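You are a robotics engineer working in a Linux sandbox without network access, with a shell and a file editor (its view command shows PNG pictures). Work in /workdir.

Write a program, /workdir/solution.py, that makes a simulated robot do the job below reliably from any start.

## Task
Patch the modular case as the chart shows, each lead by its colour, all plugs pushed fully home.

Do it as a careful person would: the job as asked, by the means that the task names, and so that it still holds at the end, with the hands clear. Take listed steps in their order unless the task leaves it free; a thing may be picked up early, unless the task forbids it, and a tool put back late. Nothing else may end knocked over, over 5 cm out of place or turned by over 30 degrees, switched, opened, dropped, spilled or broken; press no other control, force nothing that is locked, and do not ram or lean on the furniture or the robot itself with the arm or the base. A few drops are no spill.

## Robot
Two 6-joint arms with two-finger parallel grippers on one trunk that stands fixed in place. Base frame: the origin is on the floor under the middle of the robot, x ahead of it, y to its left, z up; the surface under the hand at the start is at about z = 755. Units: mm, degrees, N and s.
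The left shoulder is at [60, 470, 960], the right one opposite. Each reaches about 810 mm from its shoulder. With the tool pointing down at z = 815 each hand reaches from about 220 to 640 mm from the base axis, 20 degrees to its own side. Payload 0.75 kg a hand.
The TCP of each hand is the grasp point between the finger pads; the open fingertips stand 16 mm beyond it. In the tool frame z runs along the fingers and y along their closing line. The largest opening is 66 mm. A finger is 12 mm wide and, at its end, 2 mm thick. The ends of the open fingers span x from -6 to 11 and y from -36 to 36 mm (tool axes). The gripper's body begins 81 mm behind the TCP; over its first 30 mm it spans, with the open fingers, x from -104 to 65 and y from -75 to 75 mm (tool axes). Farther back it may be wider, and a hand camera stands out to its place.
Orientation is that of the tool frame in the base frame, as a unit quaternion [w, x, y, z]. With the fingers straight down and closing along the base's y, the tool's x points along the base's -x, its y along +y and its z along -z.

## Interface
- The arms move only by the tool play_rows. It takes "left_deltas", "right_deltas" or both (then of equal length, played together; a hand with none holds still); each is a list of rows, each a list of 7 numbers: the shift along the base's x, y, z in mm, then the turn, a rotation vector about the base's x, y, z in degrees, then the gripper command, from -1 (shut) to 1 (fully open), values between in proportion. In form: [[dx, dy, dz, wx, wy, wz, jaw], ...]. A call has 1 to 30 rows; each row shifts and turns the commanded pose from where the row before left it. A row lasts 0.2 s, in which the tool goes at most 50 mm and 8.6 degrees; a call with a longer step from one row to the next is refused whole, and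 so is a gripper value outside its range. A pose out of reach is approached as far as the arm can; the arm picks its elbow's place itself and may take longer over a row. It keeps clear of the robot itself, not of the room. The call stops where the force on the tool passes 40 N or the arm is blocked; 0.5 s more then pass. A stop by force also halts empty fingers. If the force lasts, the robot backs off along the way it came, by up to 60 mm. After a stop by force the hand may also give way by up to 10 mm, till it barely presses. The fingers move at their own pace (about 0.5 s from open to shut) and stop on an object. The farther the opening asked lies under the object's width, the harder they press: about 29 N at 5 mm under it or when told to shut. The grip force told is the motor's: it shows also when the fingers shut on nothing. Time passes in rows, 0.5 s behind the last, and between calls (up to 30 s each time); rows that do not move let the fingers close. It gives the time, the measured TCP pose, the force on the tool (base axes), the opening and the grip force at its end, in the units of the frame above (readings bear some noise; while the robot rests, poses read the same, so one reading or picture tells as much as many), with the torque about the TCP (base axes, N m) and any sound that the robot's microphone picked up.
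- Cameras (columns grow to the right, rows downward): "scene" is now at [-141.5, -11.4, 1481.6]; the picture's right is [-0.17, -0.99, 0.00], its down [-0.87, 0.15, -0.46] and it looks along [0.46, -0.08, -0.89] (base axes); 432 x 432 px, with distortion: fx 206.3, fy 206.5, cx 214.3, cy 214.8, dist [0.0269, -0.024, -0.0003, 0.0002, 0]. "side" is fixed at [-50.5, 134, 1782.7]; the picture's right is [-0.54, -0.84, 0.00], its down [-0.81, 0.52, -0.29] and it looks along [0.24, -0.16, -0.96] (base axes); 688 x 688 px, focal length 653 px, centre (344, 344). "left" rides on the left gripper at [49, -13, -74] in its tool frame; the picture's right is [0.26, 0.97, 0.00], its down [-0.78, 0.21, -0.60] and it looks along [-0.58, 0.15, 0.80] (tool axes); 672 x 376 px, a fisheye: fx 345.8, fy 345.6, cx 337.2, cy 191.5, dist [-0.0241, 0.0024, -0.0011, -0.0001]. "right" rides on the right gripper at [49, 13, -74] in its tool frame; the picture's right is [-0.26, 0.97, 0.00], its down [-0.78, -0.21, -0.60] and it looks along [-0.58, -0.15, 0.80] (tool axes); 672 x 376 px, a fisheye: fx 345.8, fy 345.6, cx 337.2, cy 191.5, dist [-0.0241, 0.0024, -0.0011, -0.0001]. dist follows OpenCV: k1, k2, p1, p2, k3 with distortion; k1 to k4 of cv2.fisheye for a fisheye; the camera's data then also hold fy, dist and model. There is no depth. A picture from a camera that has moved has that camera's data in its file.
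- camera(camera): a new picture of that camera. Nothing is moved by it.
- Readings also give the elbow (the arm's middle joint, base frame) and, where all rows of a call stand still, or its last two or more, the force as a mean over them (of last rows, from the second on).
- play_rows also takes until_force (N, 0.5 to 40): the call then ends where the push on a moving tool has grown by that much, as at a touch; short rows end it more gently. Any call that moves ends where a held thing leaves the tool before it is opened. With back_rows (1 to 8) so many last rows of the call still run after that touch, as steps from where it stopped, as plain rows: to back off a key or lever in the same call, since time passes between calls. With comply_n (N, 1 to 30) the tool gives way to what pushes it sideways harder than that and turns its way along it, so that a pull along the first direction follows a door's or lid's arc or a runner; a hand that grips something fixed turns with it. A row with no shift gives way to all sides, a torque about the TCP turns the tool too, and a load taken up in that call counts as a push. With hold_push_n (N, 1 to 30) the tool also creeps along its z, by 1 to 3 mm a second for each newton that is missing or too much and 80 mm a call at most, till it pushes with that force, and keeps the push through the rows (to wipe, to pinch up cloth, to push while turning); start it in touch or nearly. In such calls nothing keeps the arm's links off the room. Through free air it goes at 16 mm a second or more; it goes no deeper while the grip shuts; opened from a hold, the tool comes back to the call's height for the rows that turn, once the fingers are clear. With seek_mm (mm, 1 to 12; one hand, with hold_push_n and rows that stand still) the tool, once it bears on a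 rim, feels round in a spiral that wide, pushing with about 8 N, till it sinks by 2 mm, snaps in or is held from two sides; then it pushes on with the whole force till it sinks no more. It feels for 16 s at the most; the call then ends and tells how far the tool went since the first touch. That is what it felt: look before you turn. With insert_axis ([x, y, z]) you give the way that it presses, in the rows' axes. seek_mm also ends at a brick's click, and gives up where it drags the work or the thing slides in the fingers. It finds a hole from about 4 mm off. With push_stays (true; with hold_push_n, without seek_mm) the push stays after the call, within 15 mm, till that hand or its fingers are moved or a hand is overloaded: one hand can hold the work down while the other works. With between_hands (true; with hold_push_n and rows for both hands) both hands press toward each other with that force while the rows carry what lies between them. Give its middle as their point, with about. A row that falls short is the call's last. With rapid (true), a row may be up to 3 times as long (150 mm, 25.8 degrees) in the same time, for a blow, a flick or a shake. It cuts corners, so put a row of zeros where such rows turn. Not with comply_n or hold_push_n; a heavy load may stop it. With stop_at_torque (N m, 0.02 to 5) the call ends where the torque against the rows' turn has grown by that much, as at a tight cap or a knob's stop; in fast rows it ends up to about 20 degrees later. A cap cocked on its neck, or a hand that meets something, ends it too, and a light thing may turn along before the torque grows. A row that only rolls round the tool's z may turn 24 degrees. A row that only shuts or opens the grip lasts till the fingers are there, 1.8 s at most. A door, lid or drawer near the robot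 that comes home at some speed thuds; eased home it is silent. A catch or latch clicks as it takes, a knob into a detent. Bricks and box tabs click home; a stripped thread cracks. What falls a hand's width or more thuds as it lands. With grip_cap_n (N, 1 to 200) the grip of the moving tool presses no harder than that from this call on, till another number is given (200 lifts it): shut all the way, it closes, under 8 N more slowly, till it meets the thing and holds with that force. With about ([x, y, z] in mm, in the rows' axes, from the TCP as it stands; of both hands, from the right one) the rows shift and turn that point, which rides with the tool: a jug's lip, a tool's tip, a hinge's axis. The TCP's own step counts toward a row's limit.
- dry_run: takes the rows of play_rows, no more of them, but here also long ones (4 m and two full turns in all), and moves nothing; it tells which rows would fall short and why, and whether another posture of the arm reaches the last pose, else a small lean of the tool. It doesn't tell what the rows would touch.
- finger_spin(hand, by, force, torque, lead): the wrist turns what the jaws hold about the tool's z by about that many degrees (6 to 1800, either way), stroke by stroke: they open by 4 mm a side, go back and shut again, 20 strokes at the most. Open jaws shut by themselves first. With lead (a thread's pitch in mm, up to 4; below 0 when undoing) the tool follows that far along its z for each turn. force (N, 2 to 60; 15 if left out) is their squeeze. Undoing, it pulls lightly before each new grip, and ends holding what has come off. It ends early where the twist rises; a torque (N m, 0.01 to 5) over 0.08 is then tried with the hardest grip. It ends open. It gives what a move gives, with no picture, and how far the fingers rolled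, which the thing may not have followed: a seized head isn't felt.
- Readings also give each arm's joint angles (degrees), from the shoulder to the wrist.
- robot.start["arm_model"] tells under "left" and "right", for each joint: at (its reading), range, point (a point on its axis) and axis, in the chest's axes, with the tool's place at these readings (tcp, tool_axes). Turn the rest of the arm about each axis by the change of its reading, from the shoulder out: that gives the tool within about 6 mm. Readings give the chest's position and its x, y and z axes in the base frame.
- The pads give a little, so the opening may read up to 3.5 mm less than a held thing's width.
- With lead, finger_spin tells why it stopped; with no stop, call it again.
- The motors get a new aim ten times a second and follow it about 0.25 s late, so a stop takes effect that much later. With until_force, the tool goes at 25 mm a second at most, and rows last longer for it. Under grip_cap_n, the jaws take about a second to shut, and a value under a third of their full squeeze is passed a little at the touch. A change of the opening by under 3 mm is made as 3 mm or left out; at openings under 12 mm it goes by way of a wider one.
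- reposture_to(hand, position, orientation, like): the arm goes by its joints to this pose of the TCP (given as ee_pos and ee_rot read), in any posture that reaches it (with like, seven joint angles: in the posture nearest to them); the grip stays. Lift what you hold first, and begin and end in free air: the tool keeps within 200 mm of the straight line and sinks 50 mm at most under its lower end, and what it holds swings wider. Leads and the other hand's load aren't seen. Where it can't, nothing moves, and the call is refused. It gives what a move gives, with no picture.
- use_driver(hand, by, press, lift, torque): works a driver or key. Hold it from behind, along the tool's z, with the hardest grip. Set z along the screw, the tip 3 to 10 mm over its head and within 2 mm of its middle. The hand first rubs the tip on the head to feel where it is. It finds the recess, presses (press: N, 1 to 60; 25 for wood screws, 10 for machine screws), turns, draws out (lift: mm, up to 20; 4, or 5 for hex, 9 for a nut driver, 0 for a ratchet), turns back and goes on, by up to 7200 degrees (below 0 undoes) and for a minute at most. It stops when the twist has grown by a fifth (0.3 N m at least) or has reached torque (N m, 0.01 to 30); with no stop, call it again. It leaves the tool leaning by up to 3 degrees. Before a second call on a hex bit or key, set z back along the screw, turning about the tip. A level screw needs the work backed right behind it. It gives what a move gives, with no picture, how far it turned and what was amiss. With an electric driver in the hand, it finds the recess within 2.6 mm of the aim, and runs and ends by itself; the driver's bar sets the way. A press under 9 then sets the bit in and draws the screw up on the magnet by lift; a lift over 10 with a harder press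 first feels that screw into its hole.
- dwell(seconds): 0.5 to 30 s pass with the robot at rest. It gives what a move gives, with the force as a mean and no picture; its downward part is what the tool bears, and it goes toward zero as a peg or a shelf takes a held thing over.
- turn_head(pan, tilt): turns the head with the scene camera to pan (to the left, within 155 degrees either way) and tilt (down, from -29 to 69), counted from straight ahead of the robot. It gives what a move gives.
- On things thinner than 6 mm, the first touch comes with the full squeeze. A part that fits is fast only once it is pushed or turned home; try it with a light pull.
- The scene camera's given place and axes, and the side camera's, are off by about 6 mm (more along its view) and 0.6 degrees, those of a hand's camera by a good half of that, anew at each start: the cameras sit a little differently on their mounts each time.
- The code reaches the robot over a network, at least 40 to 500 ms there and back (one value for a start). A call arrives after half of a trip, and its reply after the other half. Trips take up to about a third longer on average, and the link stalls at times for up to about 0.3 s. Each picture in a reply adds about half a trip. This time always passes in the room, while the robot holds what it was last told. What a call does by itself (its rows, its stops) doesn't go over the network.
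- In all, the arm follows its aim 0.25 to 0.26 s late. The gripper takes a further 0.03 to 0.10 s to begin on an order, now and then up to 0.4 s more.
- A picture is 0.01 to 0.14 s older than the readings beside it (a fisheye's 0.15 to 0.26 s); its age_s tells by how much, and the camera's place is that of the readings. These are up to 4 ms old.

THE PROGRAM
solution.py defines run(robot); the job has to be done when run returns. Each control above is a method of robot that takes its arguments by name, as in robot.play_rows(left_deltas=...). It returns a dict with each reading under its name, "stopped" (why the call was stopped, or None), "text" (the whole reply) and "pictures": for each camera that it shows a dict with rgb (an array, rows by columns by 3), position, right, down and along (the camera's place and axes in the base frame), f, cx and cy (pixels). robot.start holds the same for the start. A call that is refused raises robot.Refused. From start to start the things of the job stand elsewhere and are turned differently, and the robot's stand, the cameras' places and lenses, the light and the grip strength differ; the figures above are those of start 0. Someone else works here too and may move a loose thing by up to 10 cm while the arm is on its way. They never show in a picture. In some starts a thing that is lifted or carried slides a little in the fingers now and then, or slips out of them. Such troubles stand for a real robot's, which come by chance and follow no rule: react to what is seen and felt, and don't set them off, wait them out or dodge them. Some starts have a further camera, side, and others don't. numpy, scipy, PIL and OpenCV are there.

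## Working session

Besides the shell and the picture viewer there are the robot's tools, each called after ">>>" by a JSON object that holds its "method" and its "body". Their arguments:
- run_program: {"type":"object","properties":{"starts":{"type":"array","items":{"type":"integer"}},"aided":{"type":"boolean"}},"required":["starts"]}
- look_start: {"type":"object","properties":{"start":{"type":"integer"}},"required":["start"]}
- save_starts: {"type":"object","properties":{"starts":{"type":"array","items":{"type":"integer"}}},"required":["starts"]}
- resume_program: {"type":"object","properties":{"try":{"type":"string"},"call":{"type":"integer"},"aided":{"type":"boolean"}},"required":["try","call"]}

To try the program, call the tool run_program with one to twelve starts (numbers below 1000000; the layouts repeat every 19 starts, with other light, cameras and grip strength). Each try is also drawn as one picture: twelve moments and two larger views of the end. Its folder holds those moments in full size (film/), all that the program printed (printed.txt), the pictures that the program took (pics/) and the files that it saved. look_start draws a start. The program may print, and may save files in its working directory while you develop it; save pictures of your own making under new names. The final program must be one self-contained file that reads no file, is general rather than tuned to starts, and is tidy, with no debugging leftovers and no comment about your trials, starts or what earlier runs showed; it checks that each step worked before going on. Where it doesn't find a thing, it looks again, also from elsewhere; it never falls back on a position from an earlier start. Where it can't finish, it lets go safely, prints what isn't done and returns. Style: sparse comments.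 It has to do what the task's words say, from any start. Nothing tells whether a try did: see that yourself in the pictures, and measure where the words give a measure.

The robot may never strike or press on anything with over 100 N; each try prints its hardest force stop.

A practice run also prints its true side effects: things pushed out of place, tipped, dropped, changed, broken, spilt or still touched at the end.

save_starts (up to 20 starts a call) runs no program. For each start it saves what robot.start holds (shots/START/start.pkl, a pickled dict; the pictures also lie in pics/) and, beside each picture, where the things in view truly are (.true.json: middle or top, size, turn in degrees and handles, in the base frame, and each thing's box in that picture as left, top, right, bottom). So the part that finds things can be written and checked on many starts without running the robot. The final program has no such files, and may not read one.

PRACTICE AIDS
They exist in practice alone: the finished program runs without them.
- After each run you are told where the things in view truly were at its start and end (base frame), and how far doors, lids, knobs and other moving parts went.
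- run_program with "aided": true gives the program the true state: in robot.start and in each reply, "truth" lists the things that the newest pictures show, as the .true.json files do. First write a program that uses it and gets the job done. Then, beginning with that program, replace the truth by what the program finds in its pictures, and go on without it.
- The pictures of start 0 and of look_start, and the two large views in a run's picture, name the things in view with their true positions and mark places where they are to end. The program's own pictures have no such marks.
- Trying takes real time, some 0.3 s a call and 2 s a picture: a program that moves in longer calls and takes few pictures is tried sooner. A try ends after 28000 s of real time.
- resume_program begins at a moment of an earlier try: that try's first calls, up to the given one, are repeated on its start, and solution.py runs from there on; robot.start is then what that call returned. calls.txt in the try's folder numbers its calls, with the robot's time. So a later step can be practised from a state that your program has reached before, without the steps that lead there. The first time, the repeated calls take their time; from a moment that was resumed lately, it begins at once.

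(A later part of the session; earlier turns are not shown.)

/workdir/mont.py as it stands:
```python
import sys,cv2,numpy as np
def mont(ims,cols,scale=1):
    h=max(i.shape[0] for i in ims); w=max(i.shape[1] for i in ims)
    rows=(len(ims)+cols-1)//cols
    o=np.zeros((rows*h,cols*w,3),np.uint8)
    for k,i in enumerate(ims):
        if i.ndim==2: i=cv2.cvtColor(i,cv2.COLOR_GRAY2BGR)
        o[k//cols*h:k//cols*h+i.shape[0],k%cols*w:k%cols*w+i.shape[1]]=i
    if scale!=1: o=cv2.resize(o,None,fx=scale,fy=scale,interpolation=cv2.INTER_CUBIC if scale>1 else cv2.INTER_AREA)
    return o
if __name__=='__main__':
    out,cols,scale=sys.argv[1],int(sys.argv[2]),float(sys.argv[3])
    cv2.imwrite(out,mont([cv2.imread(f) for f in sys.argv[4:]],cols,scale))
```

View /workdir/v/a.png

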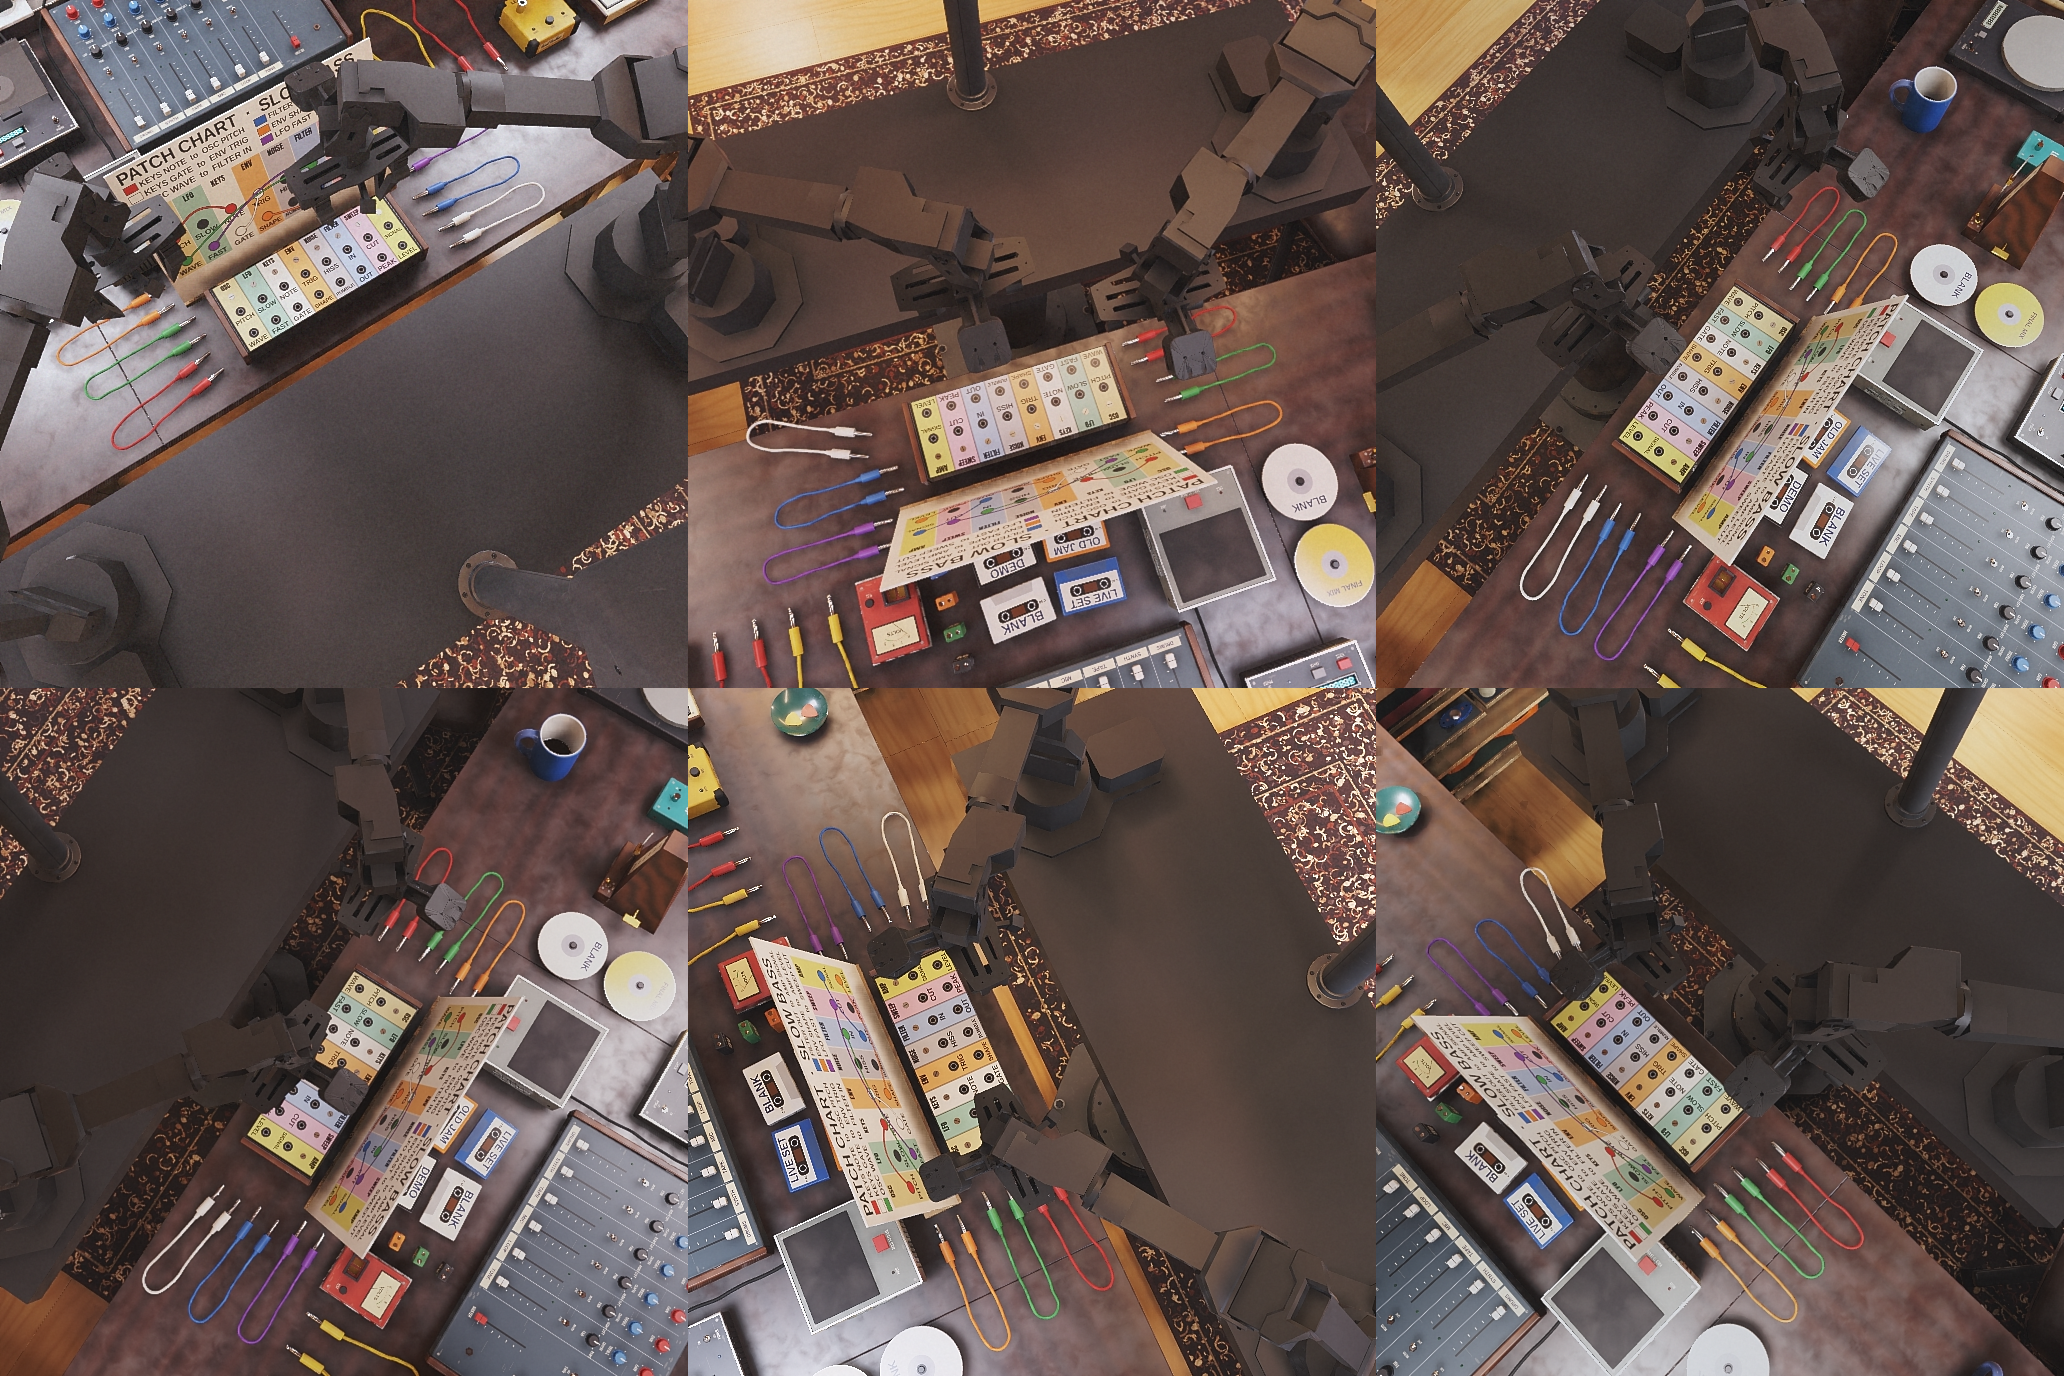

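View /workdir/v/b.png

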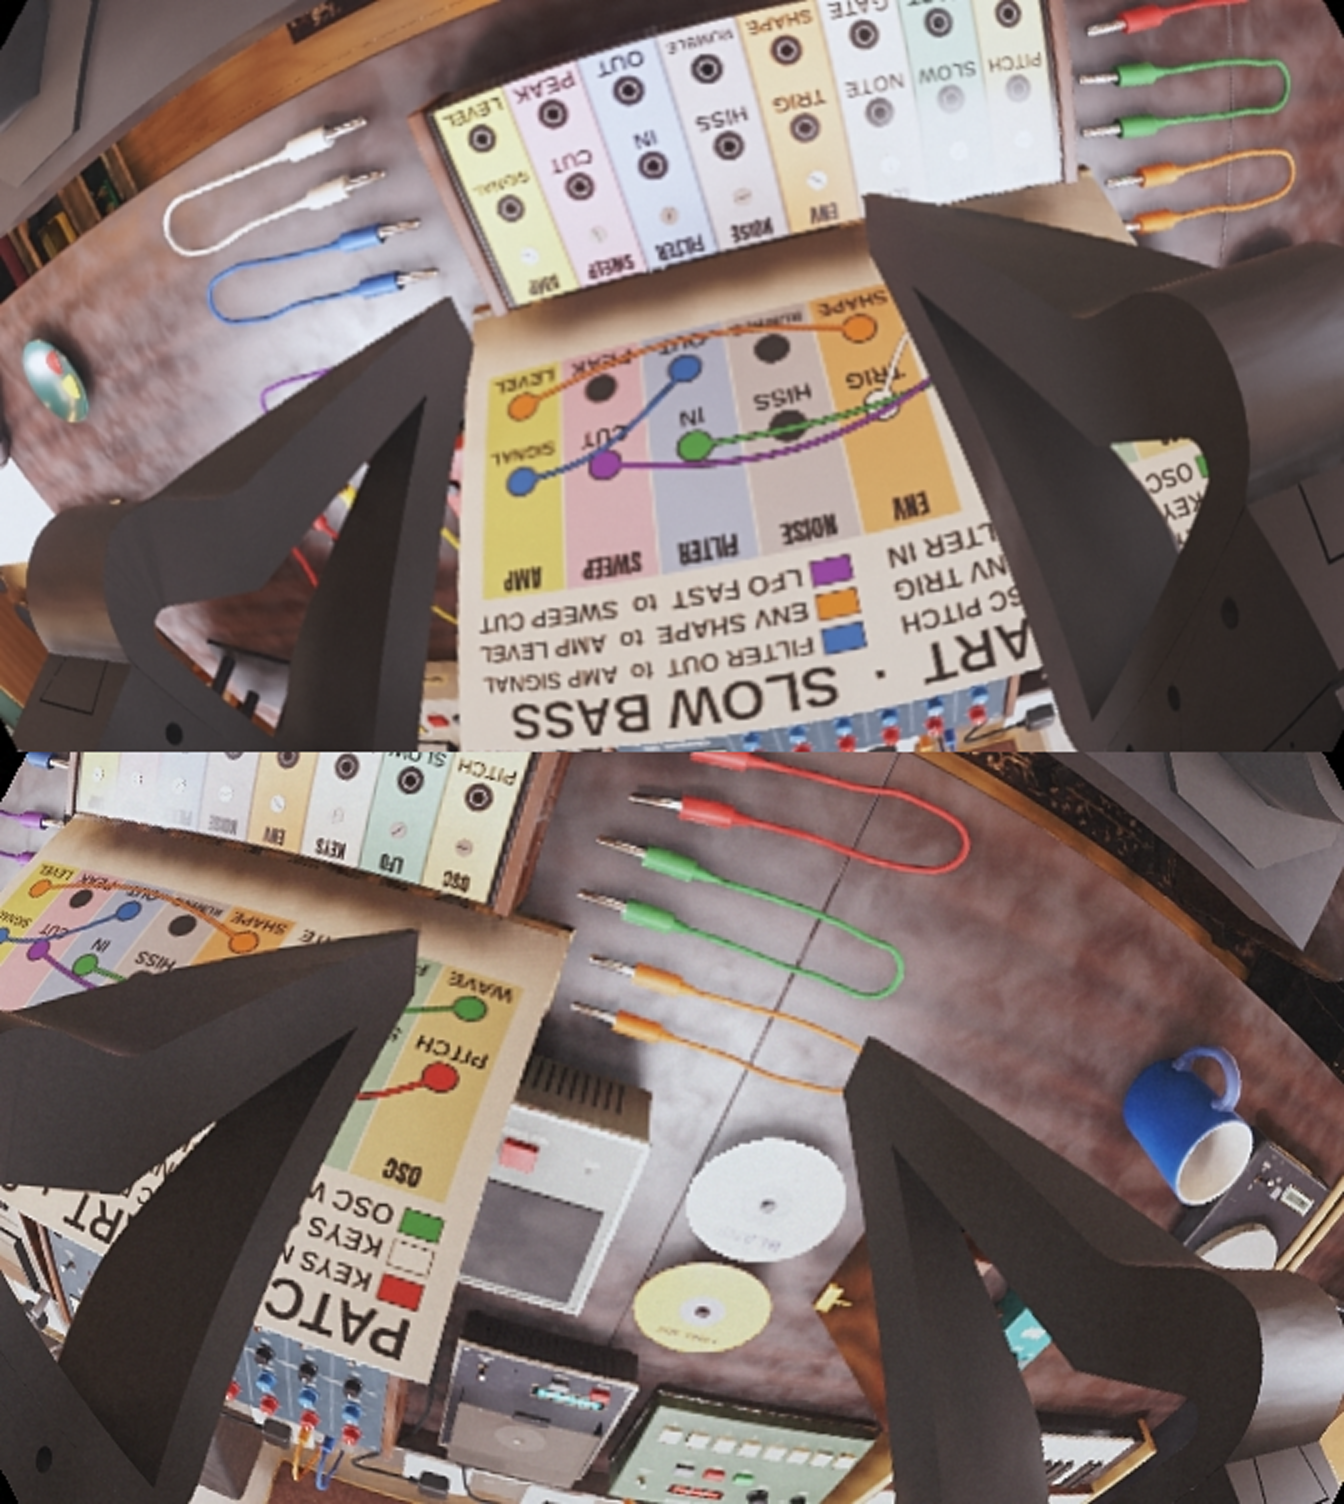

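View /workdir/v/c.png

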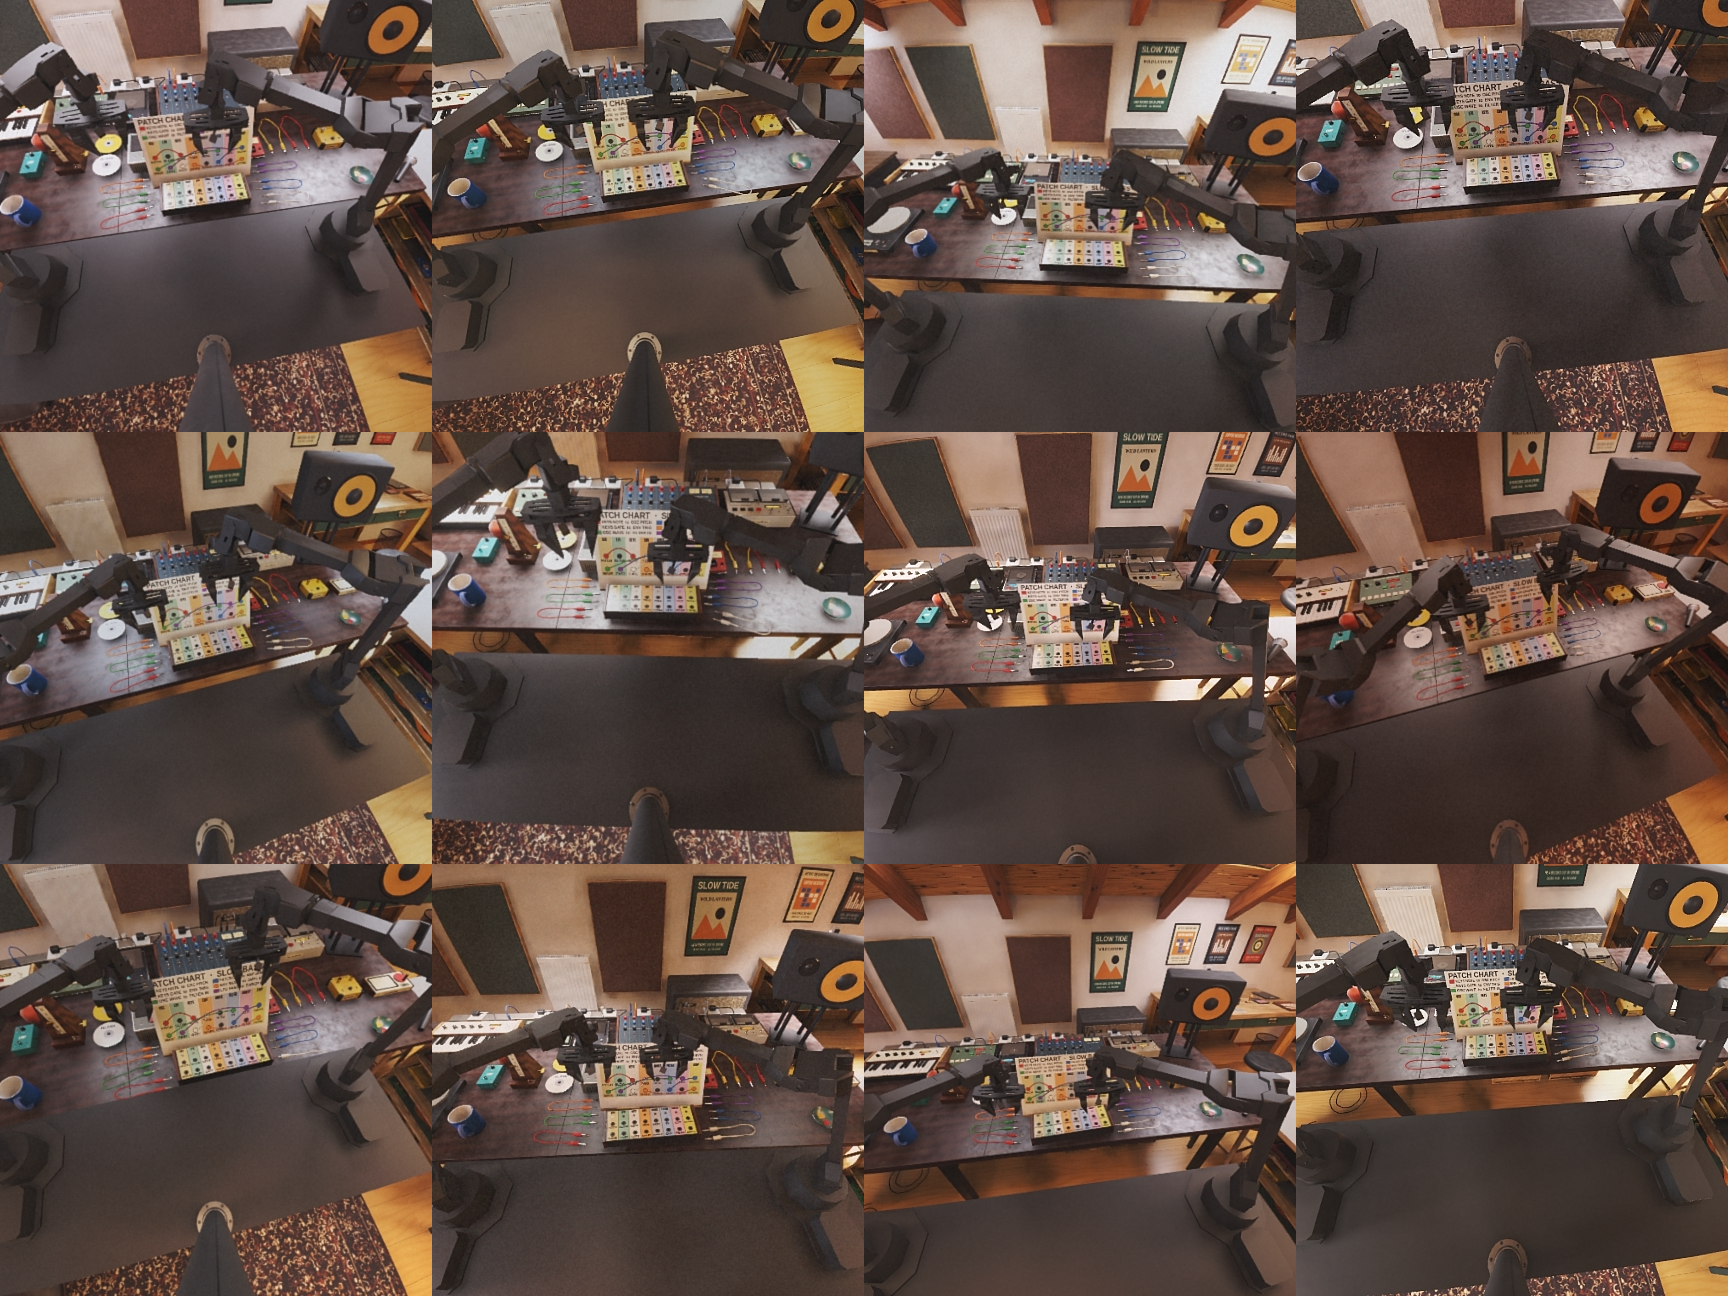

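```bash
cd /workdir; python3 -c "
import json,glob,pickle
names=set()
for s in range(19):
    d={}
    for f in glob.glob(f'shots/{s}/pics/*.true.json'):
        for t in json.load(open(f))['things']:
            names.add(t['name'])
            if 'plug' in t['name']: d[tuple(t['centre'])]=t['name'].split()[0]
    st=pickle.load(open(f'shots/{s}/start.pkl','rb'))
    print(s,list(st['pictures']),st['left_ee_pos'],st['right_ee_pos'],st['chest position'],st['head pan, tilt'])
    print('   ',' '.join(f'{c[0]}({k[0]:.0f},{k[1]:.0f},{k[2]:.0f})' for k,c in sorted(d.items(),key=lambda kv:(kv[0][1]<0,kv[0][0]))))
print(names)
"
python3 - <<'E'
import cv2,numpy as np,sys
sys.path.insert(0,'/workdir')
from mont import mont
ims=[cv2.rotate(cv2.imread(f'/workdir/shots/{s}/pics/000_right.png'),cv2.ROTATE_180) for s in range(19)]
cv2.imwrite('/workdir/v/a.png',mont(ims[:12],3))
E
```

```text
0 ['scene', 'right', 'left', 'side'] [301.9, 186.3, 1092.0] [277.3, -85.1, 1070.6] [0.1, -0.1, 959.9] [-9.8, 62.4]
    r(271,194,762) r(307,199,762) g(342,190,762) g(378,190,762) o(416,209,762) o(452,208,762) w(254,-306,762) w(290,-308,762) b(328,-301,762) b(364,-304,762)
1 ['scene', 'right', 'left', 'side'] [342.4, 92.0, 1043.5] [269.2, -108.5, 1080.6] [-0.1, -0.0, 960.0] [-9.2, 62.8]
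    r(300,149,762) r(336,152,762) g(378,182,762) g(414,184,762) o(466,159,762) o(502,158,762) w(312,-357,762) w(345,-372,762) b(389,-332,762) b(425,-332,762)
2 ['scene', 'right', 'left', 'side'] [343.7, 238.8, 1042.8] [281.1, -70.4, 1072.7] [-0.1, 0.1, 960.0] [2.1, 44.8]
    r(321,281,762) r(357,279,762) g(391,262,762) g(427,262,762) o(466,259,762) o(502,258,762) w(303,-269,762) w(339,-266,762) b(377,-274,762) b(412,-268,762)
3 ['scene', 'right', 'left', 'side'] [319.0, 154.6, 1063.3] [339.2, -101.7, 1030.0] [-0.1, 0.2, 960.1] [-5.0, 63.8]
    r(314,222,762) r(350,223,762) g(395,229,762) g(431,226,762) o(466,209,762) o(502,208,762) w(317,-334,762) w(352,-339,762) b(390,-330,762) b(426,-333,762)
4 ['scene', 'right', 'left', 'side'] [350.3, 52.9, 1006.8] [302.5, -184.0, 1100.0] [-0.2, 0.1, 959.9] [-16.3, 53.2]
    r(310,95,762) r(346,100,762) g(380,94,762) g(416,94,762) o(466,109,762) o(502,108,762) w(306,-420,762) w(342,-425,762) b(380,-441,762) b(415,-438,762)
5 ['scene', 'right', 'left', 'side'] [307.0, 177.1, 1108.4] [347.0, -66.5, 986.0] [-0.1, 0.0, 960.1] [1.1, 61.8]
    r(368,260,762) r(404,260,762) g(442,240,762) g(478,240,762) o(516,259,762) o(552,258,762) w(358,-256,762) w(392,-267,762) b(436,-233,762) b(472,-234,762)
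6 ['scene', 'right', 'left', 'side'] [356.3, 219.9, 1038.6] [346.9, -67.7, 984.9] [-0.1, 0.1, 960.2] [-2.4, 50.3]
    r(369,262,762) r(405,258,762) g(442,240,762) g(478,240,762) o(516,259,762) o(552,258,762) w(351,-261,762) w(387,-258,762) b(434,-289,762) b(470,-292,762)
7 ['scene', 'right', 'left', 'side'] [290.5, -10.0, 1035.7] [332.3, -322.8, 1048.6] [0.2, 0.1, 960.1] [-16.5, 53.4]
    r(261,50,762) r(297,52,762) g(340,50,762) g(376,49,762) o(416,59,762) o(452,58,762) w(272,-448,762) w(308,-452,762) b(342,-440,762) b(378,-440,762)
8 ['scene', 'right', 'left', 'side'] [342.1, 91.1, 985.7] [341.0, -242.8, 1048.8] [-0.0, -0.0, 959.9] [-13.9, 63.3]
    r(216,81,762) r(252,80,762) g(295,117,762) g(330,123,762) o(366,109,762) o(402,108,762) w(204,-377,762) w(240,-380,762) b(286,-393,762) b(322,-391,762)
9 ['scene', 'right', 'left', 'side'] [327.1, 136.9, 1037.2] [343.2, -86.9, 1015.1] [-0.0, -0.2, 960.1] [-1.9, 47.1]
    r(258,229,762) r(293,223,762) g(344,200,762) g(380,199,762) o(416,209,762) o(452,208,762) w(258,-273,762) w(294,-270,762) b(340,-315,762) b(376,-317,762)
10 ['scene', 'right', 'left', 'side'] [381.1, 172.0, 986.8] [326.8, -135.4, 1021.5] [-0.0, 0.1, 960.0] [-8.0, 39.4]
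    r(412,193,762) r(447,185,762) g(488,209,762) g(524,208,762) o(566,209,762) o(602,208,762) w(410,-292,762) w(446,-291,762) b(487,-335,762) b(524,-327,762)
11 ['scene', 'right', 'left', 'side'] [312.9, 166.9, 1076.8] [336.9, -108.9, 1046.3] [0.2, -0.0, 960.1] [-4.9, 57.3]
    r(416,191,762) r(452,189,762) g(488,233,762) g(523,228,762) o(566,209,762) o(602,208,762) w(414,-286,762) w(451,-284,762) b(492,-298,762) b(528,-290,762)
12 ['scene', 'right', 'left', 'side'] [297.5, 193.6, 1108.9] [285.8, -46.7, 1053.7] [0.1, 0.1, 960.0] [3.0, 64.0]
    r(347,276,762) r(383,277,762) g(446,275,762) g(482,270,762) o(516,259,762) o(552,258,762) w(350,-260,762) w(386,-262,762) b(437,-245,762) b(473,-241,762)
13 ['scene', 'right', 'left', 'side'] [281.1, 71.9, 1052.2] [370.0, -195.5, 1026.3] [0.1, 0.2, 960.0] [-7.4, 59.1]
    r(319,188,762) r(355,192,762) g(392,140,762) g(428,140,762) o(466,159,762) o(502,158,762) w(311,-372,762) w(347,-369,762) b(391,-346,762) b(427,-348,762)
14 ['scene', 'right', 'left', 'side'] [267.4, 113.3, 1088.0] [325.3, -140.5, 1017.6] [-0.0, 0.1, 959.9] [-10.5, 64.8]
    r(211,168,762) r(247,169,762) g(285,143,762) g(320,136,762) o(366,159,762) o(402,158,762) w(201,-346,762) w(236,-343,762) b(281,-344,762) b(317,-341,762)
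15 ['scene', 'right', 'left', 'side'] [337.4, 248.1, 1102.1] [335.5, -111.8, 987.3] [0.1, 0.0, 960.0] [-3.2, 48.6]
    r(311,248,762) r(347,245,762) g(389,278,762) g(424,282,762) o(466,259,762) o(502,258,762) w(306,-282,762) w(342,-286,762) b(390,-263,762) b(426,-261,762)
16 ['scene', 'right', 'left', 'side'] [343.3, 86.6, 985.6] [321.3, -148.2, 1018.7] [0.2, -0.1, 959.9] [-8.5, 63.9]
    r(268,144,762) r(303,148,762) g(342,140,762) g(378,140,762) o(416,159,762) o(452,158,762) w(271,-350,762) w(307,-352,762) b(342,-340,762) b(378,-340,762)
17 ['scene', 'right', 'left', 'side'] [338.5, 103.8, 986.0] [362.2, -208.7, 1020.0] [-0.1, -0.1, 959.9] [-12.4, 65.5]
    r(309,88,762) r(344,82,762) g(383,129,762) g(419,128,762) o(466,109,762) o(502,108,762) w(304,-405,762) w(339,-400,762) b(381,-429,762) b(417,-426,762)
18 ['scene', 'right', 'left', 'side'] [327.3, 135.6, 1034.3] [342.0, -89.7, 986.2] [0.0, 0.0, 960.0] [-1.3, 52.8]
    r(257,202,762) r(292,194,762) g(342,190,762) g(378,190,762) o(416,209,762) o(452,208,762) w(251,-295,762) w(286,-302,762) b(334,-282,762) b(370,-283,762)
{'red modular lead', 'white modular lead', 'blue modular plug', 'orange modular lead', 'red modular plug', 'green modular plug', 'green modular lead', 'orange modular plug', 'white modular plug', 'blue modular lead', 'purple modular lead'}
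```

View /workdir/v/a.png

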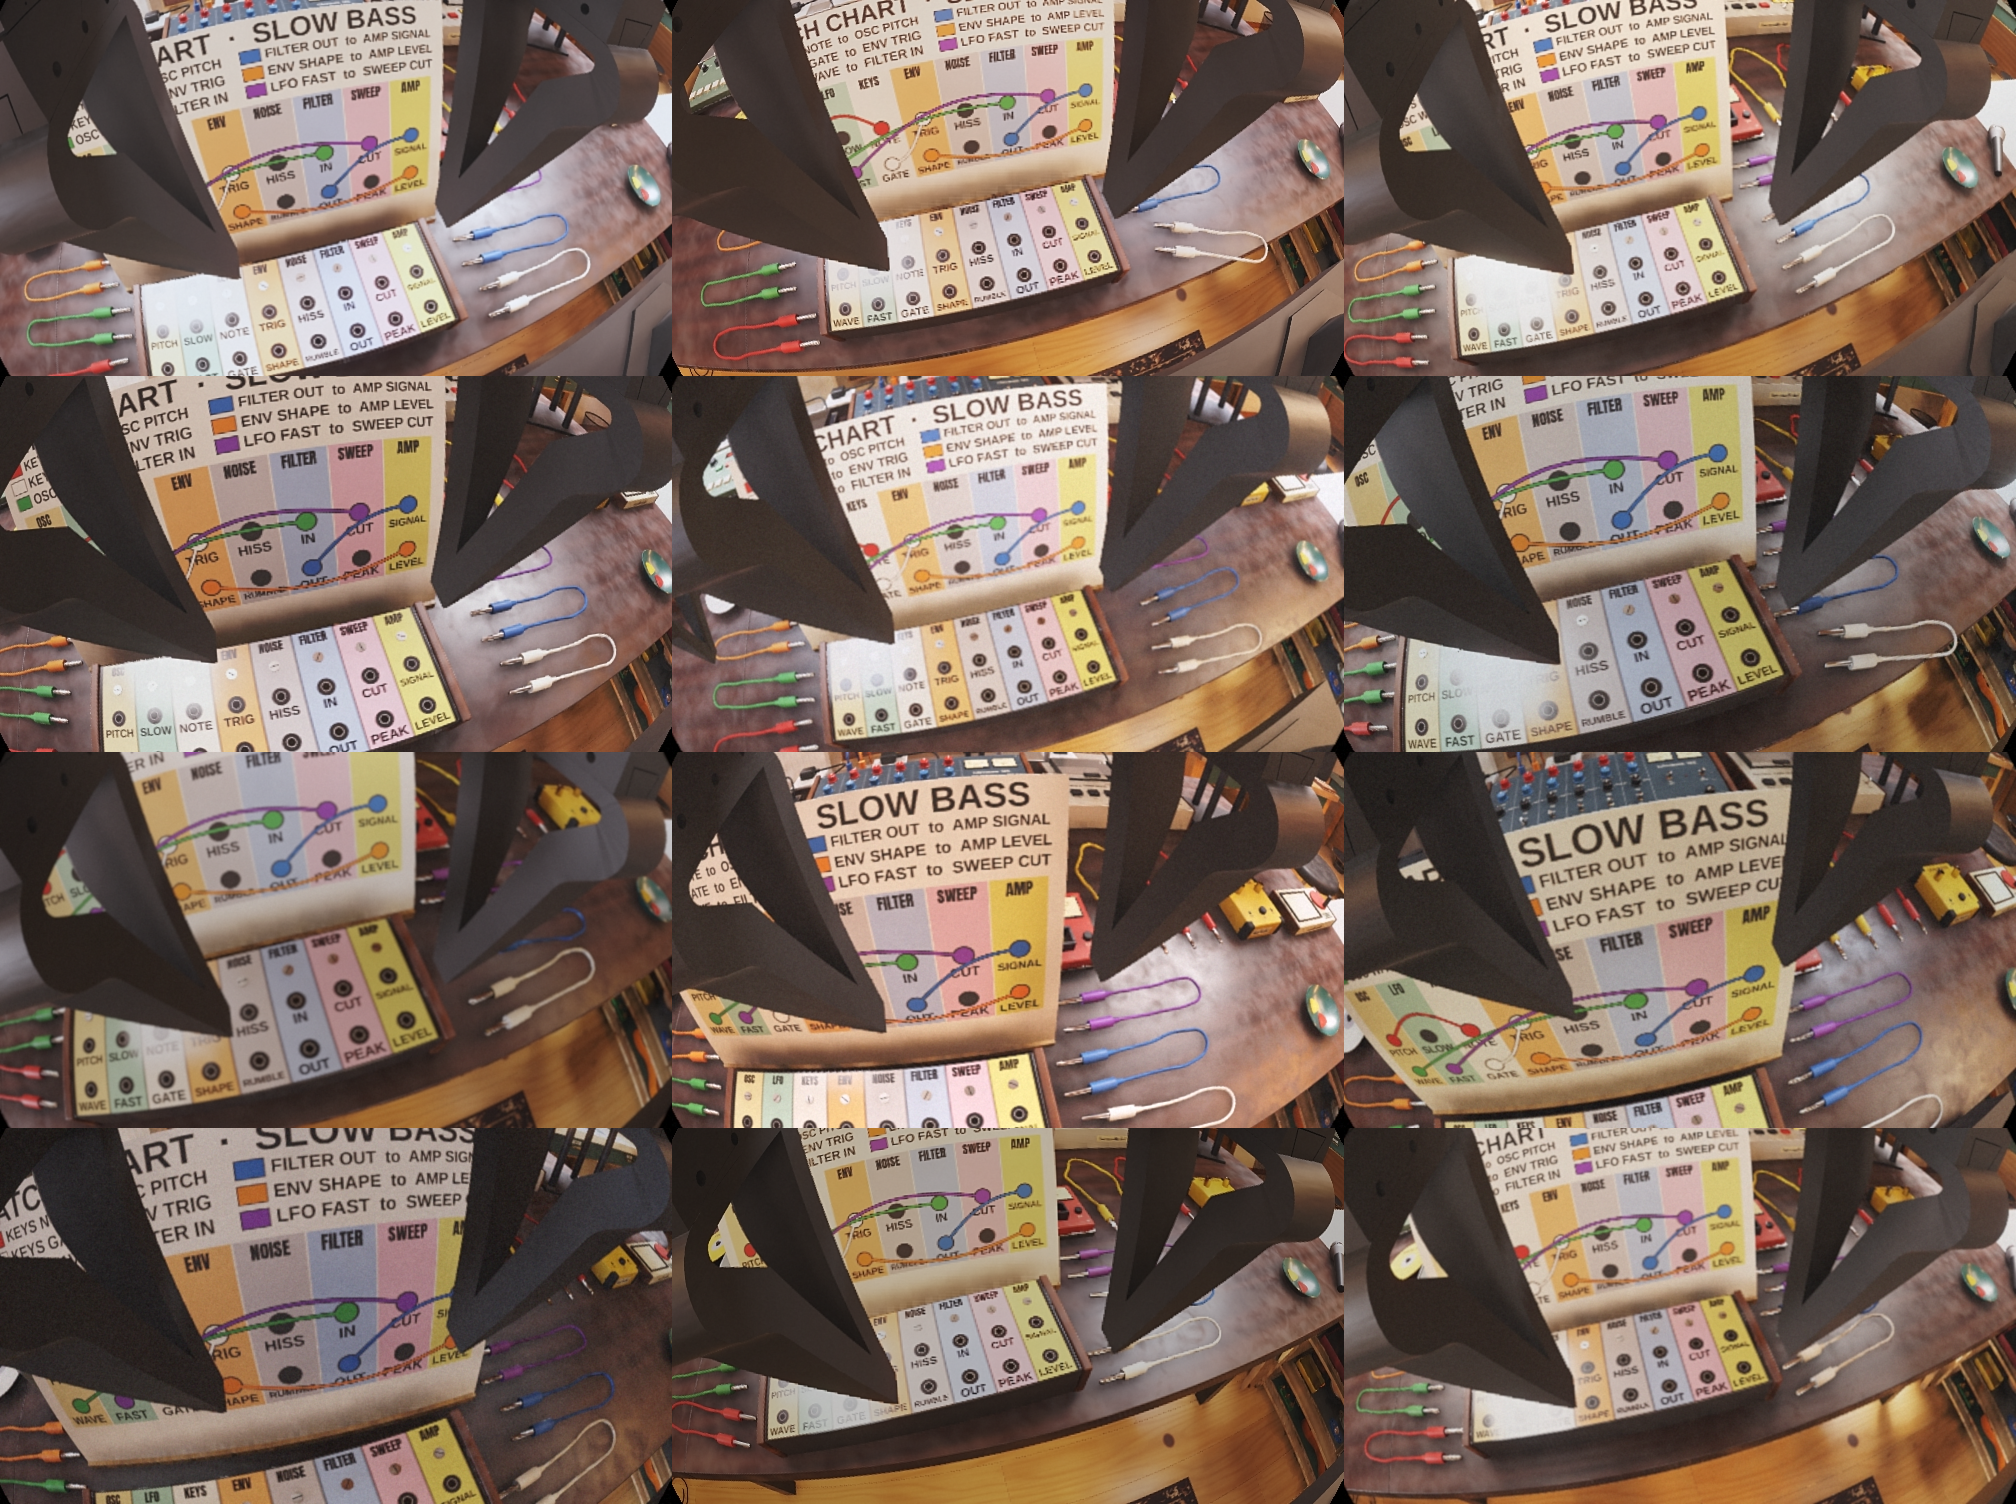

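```bash
cd /workdir; cat > geo.py <<'E'
import numpy as np, cv2, json, pickle
from scipy.spatial.transform import Rotation as Rot
def unit(v):
    v=np.asarray(v,float); return v/np.linalg.norm(v,axis=-1,keepdims=True)
class Cam:
    def __init__(s,p):
        s.p=p; s.pos=np.array(p['position'],float)
        R=np.array([p['right'],p['down'],p['along']],float).T
        u,_,v=np.linalg.svd(R); s.R=u@v
        s.f=np.array([p['f'],p.get('fy',p['f'])]); s.c=np.array([p['cx'],p['cy']])
        s.model=p.get('model'); s.k=np.array(p.get('dist',[0]*5),float); s.rgb=p.get('rgb')
    def pix(s,X):
        X=np.asarray(X,float)
        if s.model=='fisheye':
            r=np.maximum(np.hypot(X[...,0],X[...,1]),1e-9); t=np.arctan2(r,X[...,2]); k=s.k; t2=t*t
            d=t*(1+t2*(k[0]+t2*(k[1]+t2*(k[2]+t2*k[3]))))
            return X[...,:2]*(d/r)[...,None]*s.f+s.c
        x=X[...,:2]/X[...,2:]; r2=(x*x).sum(-1,keepdims=True); k=s.k
        return x*(1+r2*(k[0]+r2*k[1]))*s.f+s.c
    def proj(s,P): return s.pix((np.asarray(P,float)-s.pos)@s.R)
    def lray(s,uv):
        m=(np.asarray(uv,float)-s.c)/s.f; d=np.maximum(np.linalg.norm(m,axis=-1),1e-9); k=s.k
        t=d.copy()
        if s.model=='fisheye':
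            for _ in range(8):
                t2=t*t; t=d/(1+t2*(k[0]+t2*(k[1]+t2*(k[2]+t2*k[3]))))
            return np.concatenate([m*(np.sin(t)/d)[...,None],np.cos(t)[...,None]],-1)
        for _ in range(8): t=d/(1+t*t*(k[0]+t*t*k[1]))
        return unit(np.concatenate([m*(t/d)[...,None],np.ones_like(d)[...,None]],-1))
    def ray(s,uv): return s.lray(uv)@s.R.T
    def atz(s,uv,z):
        r=s.ray(uv); return s.pos+r*((z-s.pos[2])/r[...,2])[...,None]
def load(path):
    p=json.load(open(path[:-4]+'.json')); p['rgb']=cv2.imread(path)[...,::-1].copy(); return Cam(p)
def tri(cams,uvs):
    A=np.zeros((3,3));b=np.zeros(3)
    for c,uv in zip(cams,uvs):
        r=c.ray(uv);M=np.eye(3)-np.outer(r,r);A+=M;b+=M@c.pos
    return np.linalg.solve(A,b)
def ortho(c,z,x0,x1,y0,y1,res=1.0):
    xs=np.arange(x1,x0,-res);ys=np.arange(y1,y0,-res)
    P=np.stack(np.broadcast_arrays(xs[:,None],ys[None],z),-1)
    uv=c.proj(P).astype(np.float32)
    return cv2.remap(c.rgb,uv[...,0],uv[...,1],cv2.INTER_CUBIC)
def save(path,rgb): cv2.imwrite(path,np.ascontiguousarray(rgb[...,::-1]) if rgb.ndim==3 else rgb)
E
python3 - <<'E'
from geo import *
from mont import mont
ims=[]
for s,(dx,dy) in [(0,(0,0)),(1,(50,-50)),(2,(50,50)),(4,(50,-100))]:
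    c=load(f'shots/{s}/pics/000_side.png')
    o=ortho(c,755,180+dx,680+dx,-550+dy,450+dy).copy()
    for x in range(200,680,100):
        cv2.line(o,(0,680-x),(10,680-x),(255,255,0)); cv2.putText(o,str(x),(12,680-x),0,.4,(255,255,0))
    for y in range(-500,450,100):
        cv2.line(o,(450-y,0),(450-y,10),(255,255,0)); cv2.putText(o,str(y),(450-y,22),0,.4,(255,255,0))
    ims.append(o); print(c.pos-[dx,dy,0])
save('v/a.png',mont(ims,2))
E
```

```text
[ -50.5  134.  1782.7]
[ 502.2  -72.2 1817.2]
[ 481.3 -240.9 1796.9]
[ 339.2  273.5 2157.7]
```

View /workdir/v/a.png

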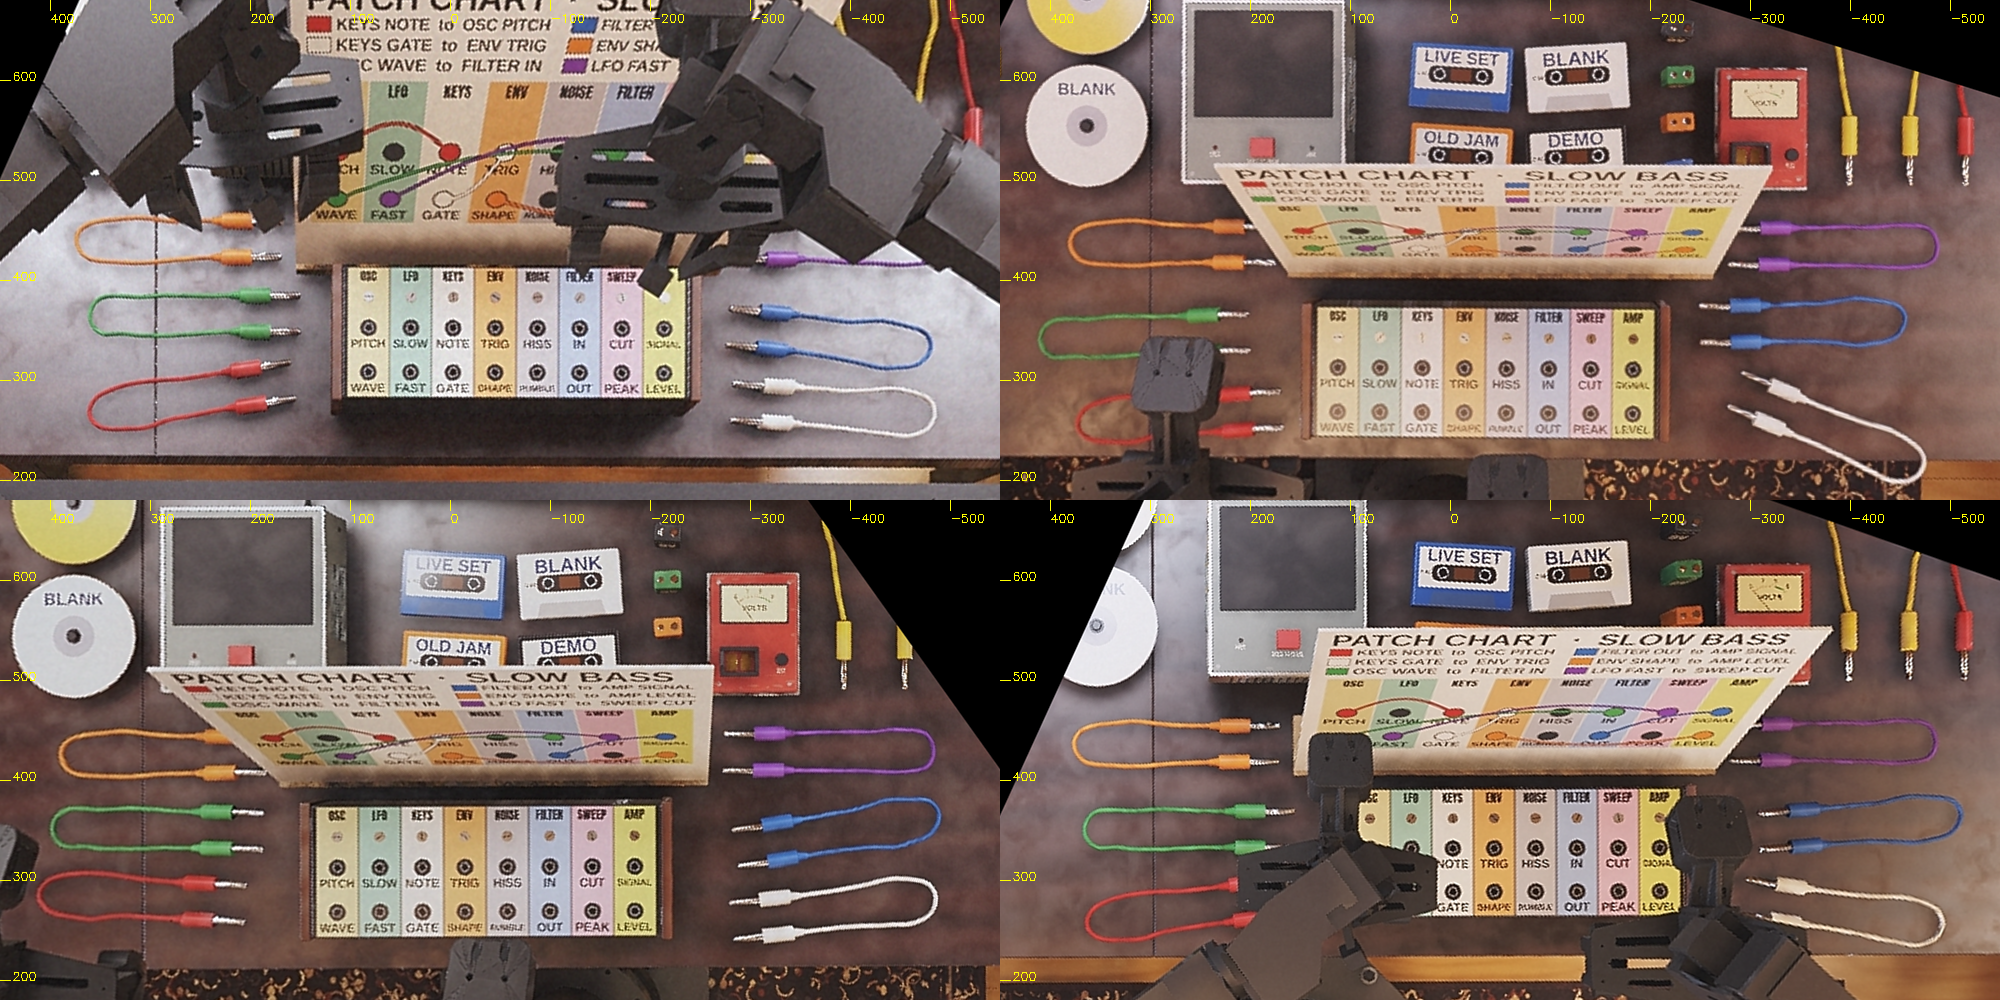

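```bash
cd /workdir; python3 - <<'E'
from geo import *
off={0:(0,0),1:(50,-50),2:(50,50),4:(50,-100)}
cams={s:load(f'shots/{s}/pics/000_side.png') for s in off}
org={0:(0,0),1:(1000,0),2:(0,500),4:(1000,500)}
def T(d):
    A=np.zeros((3,3));b=np.zeros(3)
    for s,(u,v) in d.items():
        P=np.array([680-(v-org[s][1]),450-(u-org[s][0]),755.]);C=cams[s].pos-[*off[s],0]
        r=unit(P-C);M=np.eye(3)-np.outer(r,r);A+=M;b+=M@C
    return np.linalg.solve(A,b).round(1)
print('F3',T({0:(495,372),1:(1465,412),2:(465,912),4:(1494,891)}))
print('B3',T({0:(495,327),1:(1465,367),2:(465,867),4:(1494,847)}))
print('B6',T({0:(622,328),1:(1591,367),2:(593,867),4:(1618,847)}))
print('F6',T({0:(622,372),1:(1591,412),2:(593,912),4:(1618,891)}))
print('chart TL',T({1:(1214,165),2:(147,667),4:(1320,629)}))
print('chart TR',T({1:(1772,165),2:(714,667),4:(1832,628)}))
print('chart BL',T({0:(297,270),1:(1290,278),2:(281,785),4:(1294,773)}))
print('chart WAVE',T({0:(337,198),1:(1311,248),2:(290,756)}))
print('chart NOTE',T({0:(450,152),1:(1415,231),2:(385,738),4:(1454,712)}))
print('chart SIGNAL',T({1:(1692,232),2:(666,737),4:(1721,712)}))
print('chart LEVEL',T({1:(1675,249),2:(665,756),4:(1704,736)}))
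E
```

```text
F3 [285.3 -27.4 828.5]
B3 [327.1 -27.4 828.3]
B6 [ 326.8 -145.6  826.1]
F6 [ 285.2 -145.4  827.5]
chart TL [ 508.5  157.6 1031.3]
chart TR [ 509.4 -258.1 1022.2]
chart BL [401.7 156.1 779.2]
chart WAVE [433.  118.5 854.6]
chart NOTE [452.2  21.6 893.6]
chart SIGNAL [ 452.8 -219.1  892. ]
chart LEVEL [ 434.6 -214.7  855.8]
```

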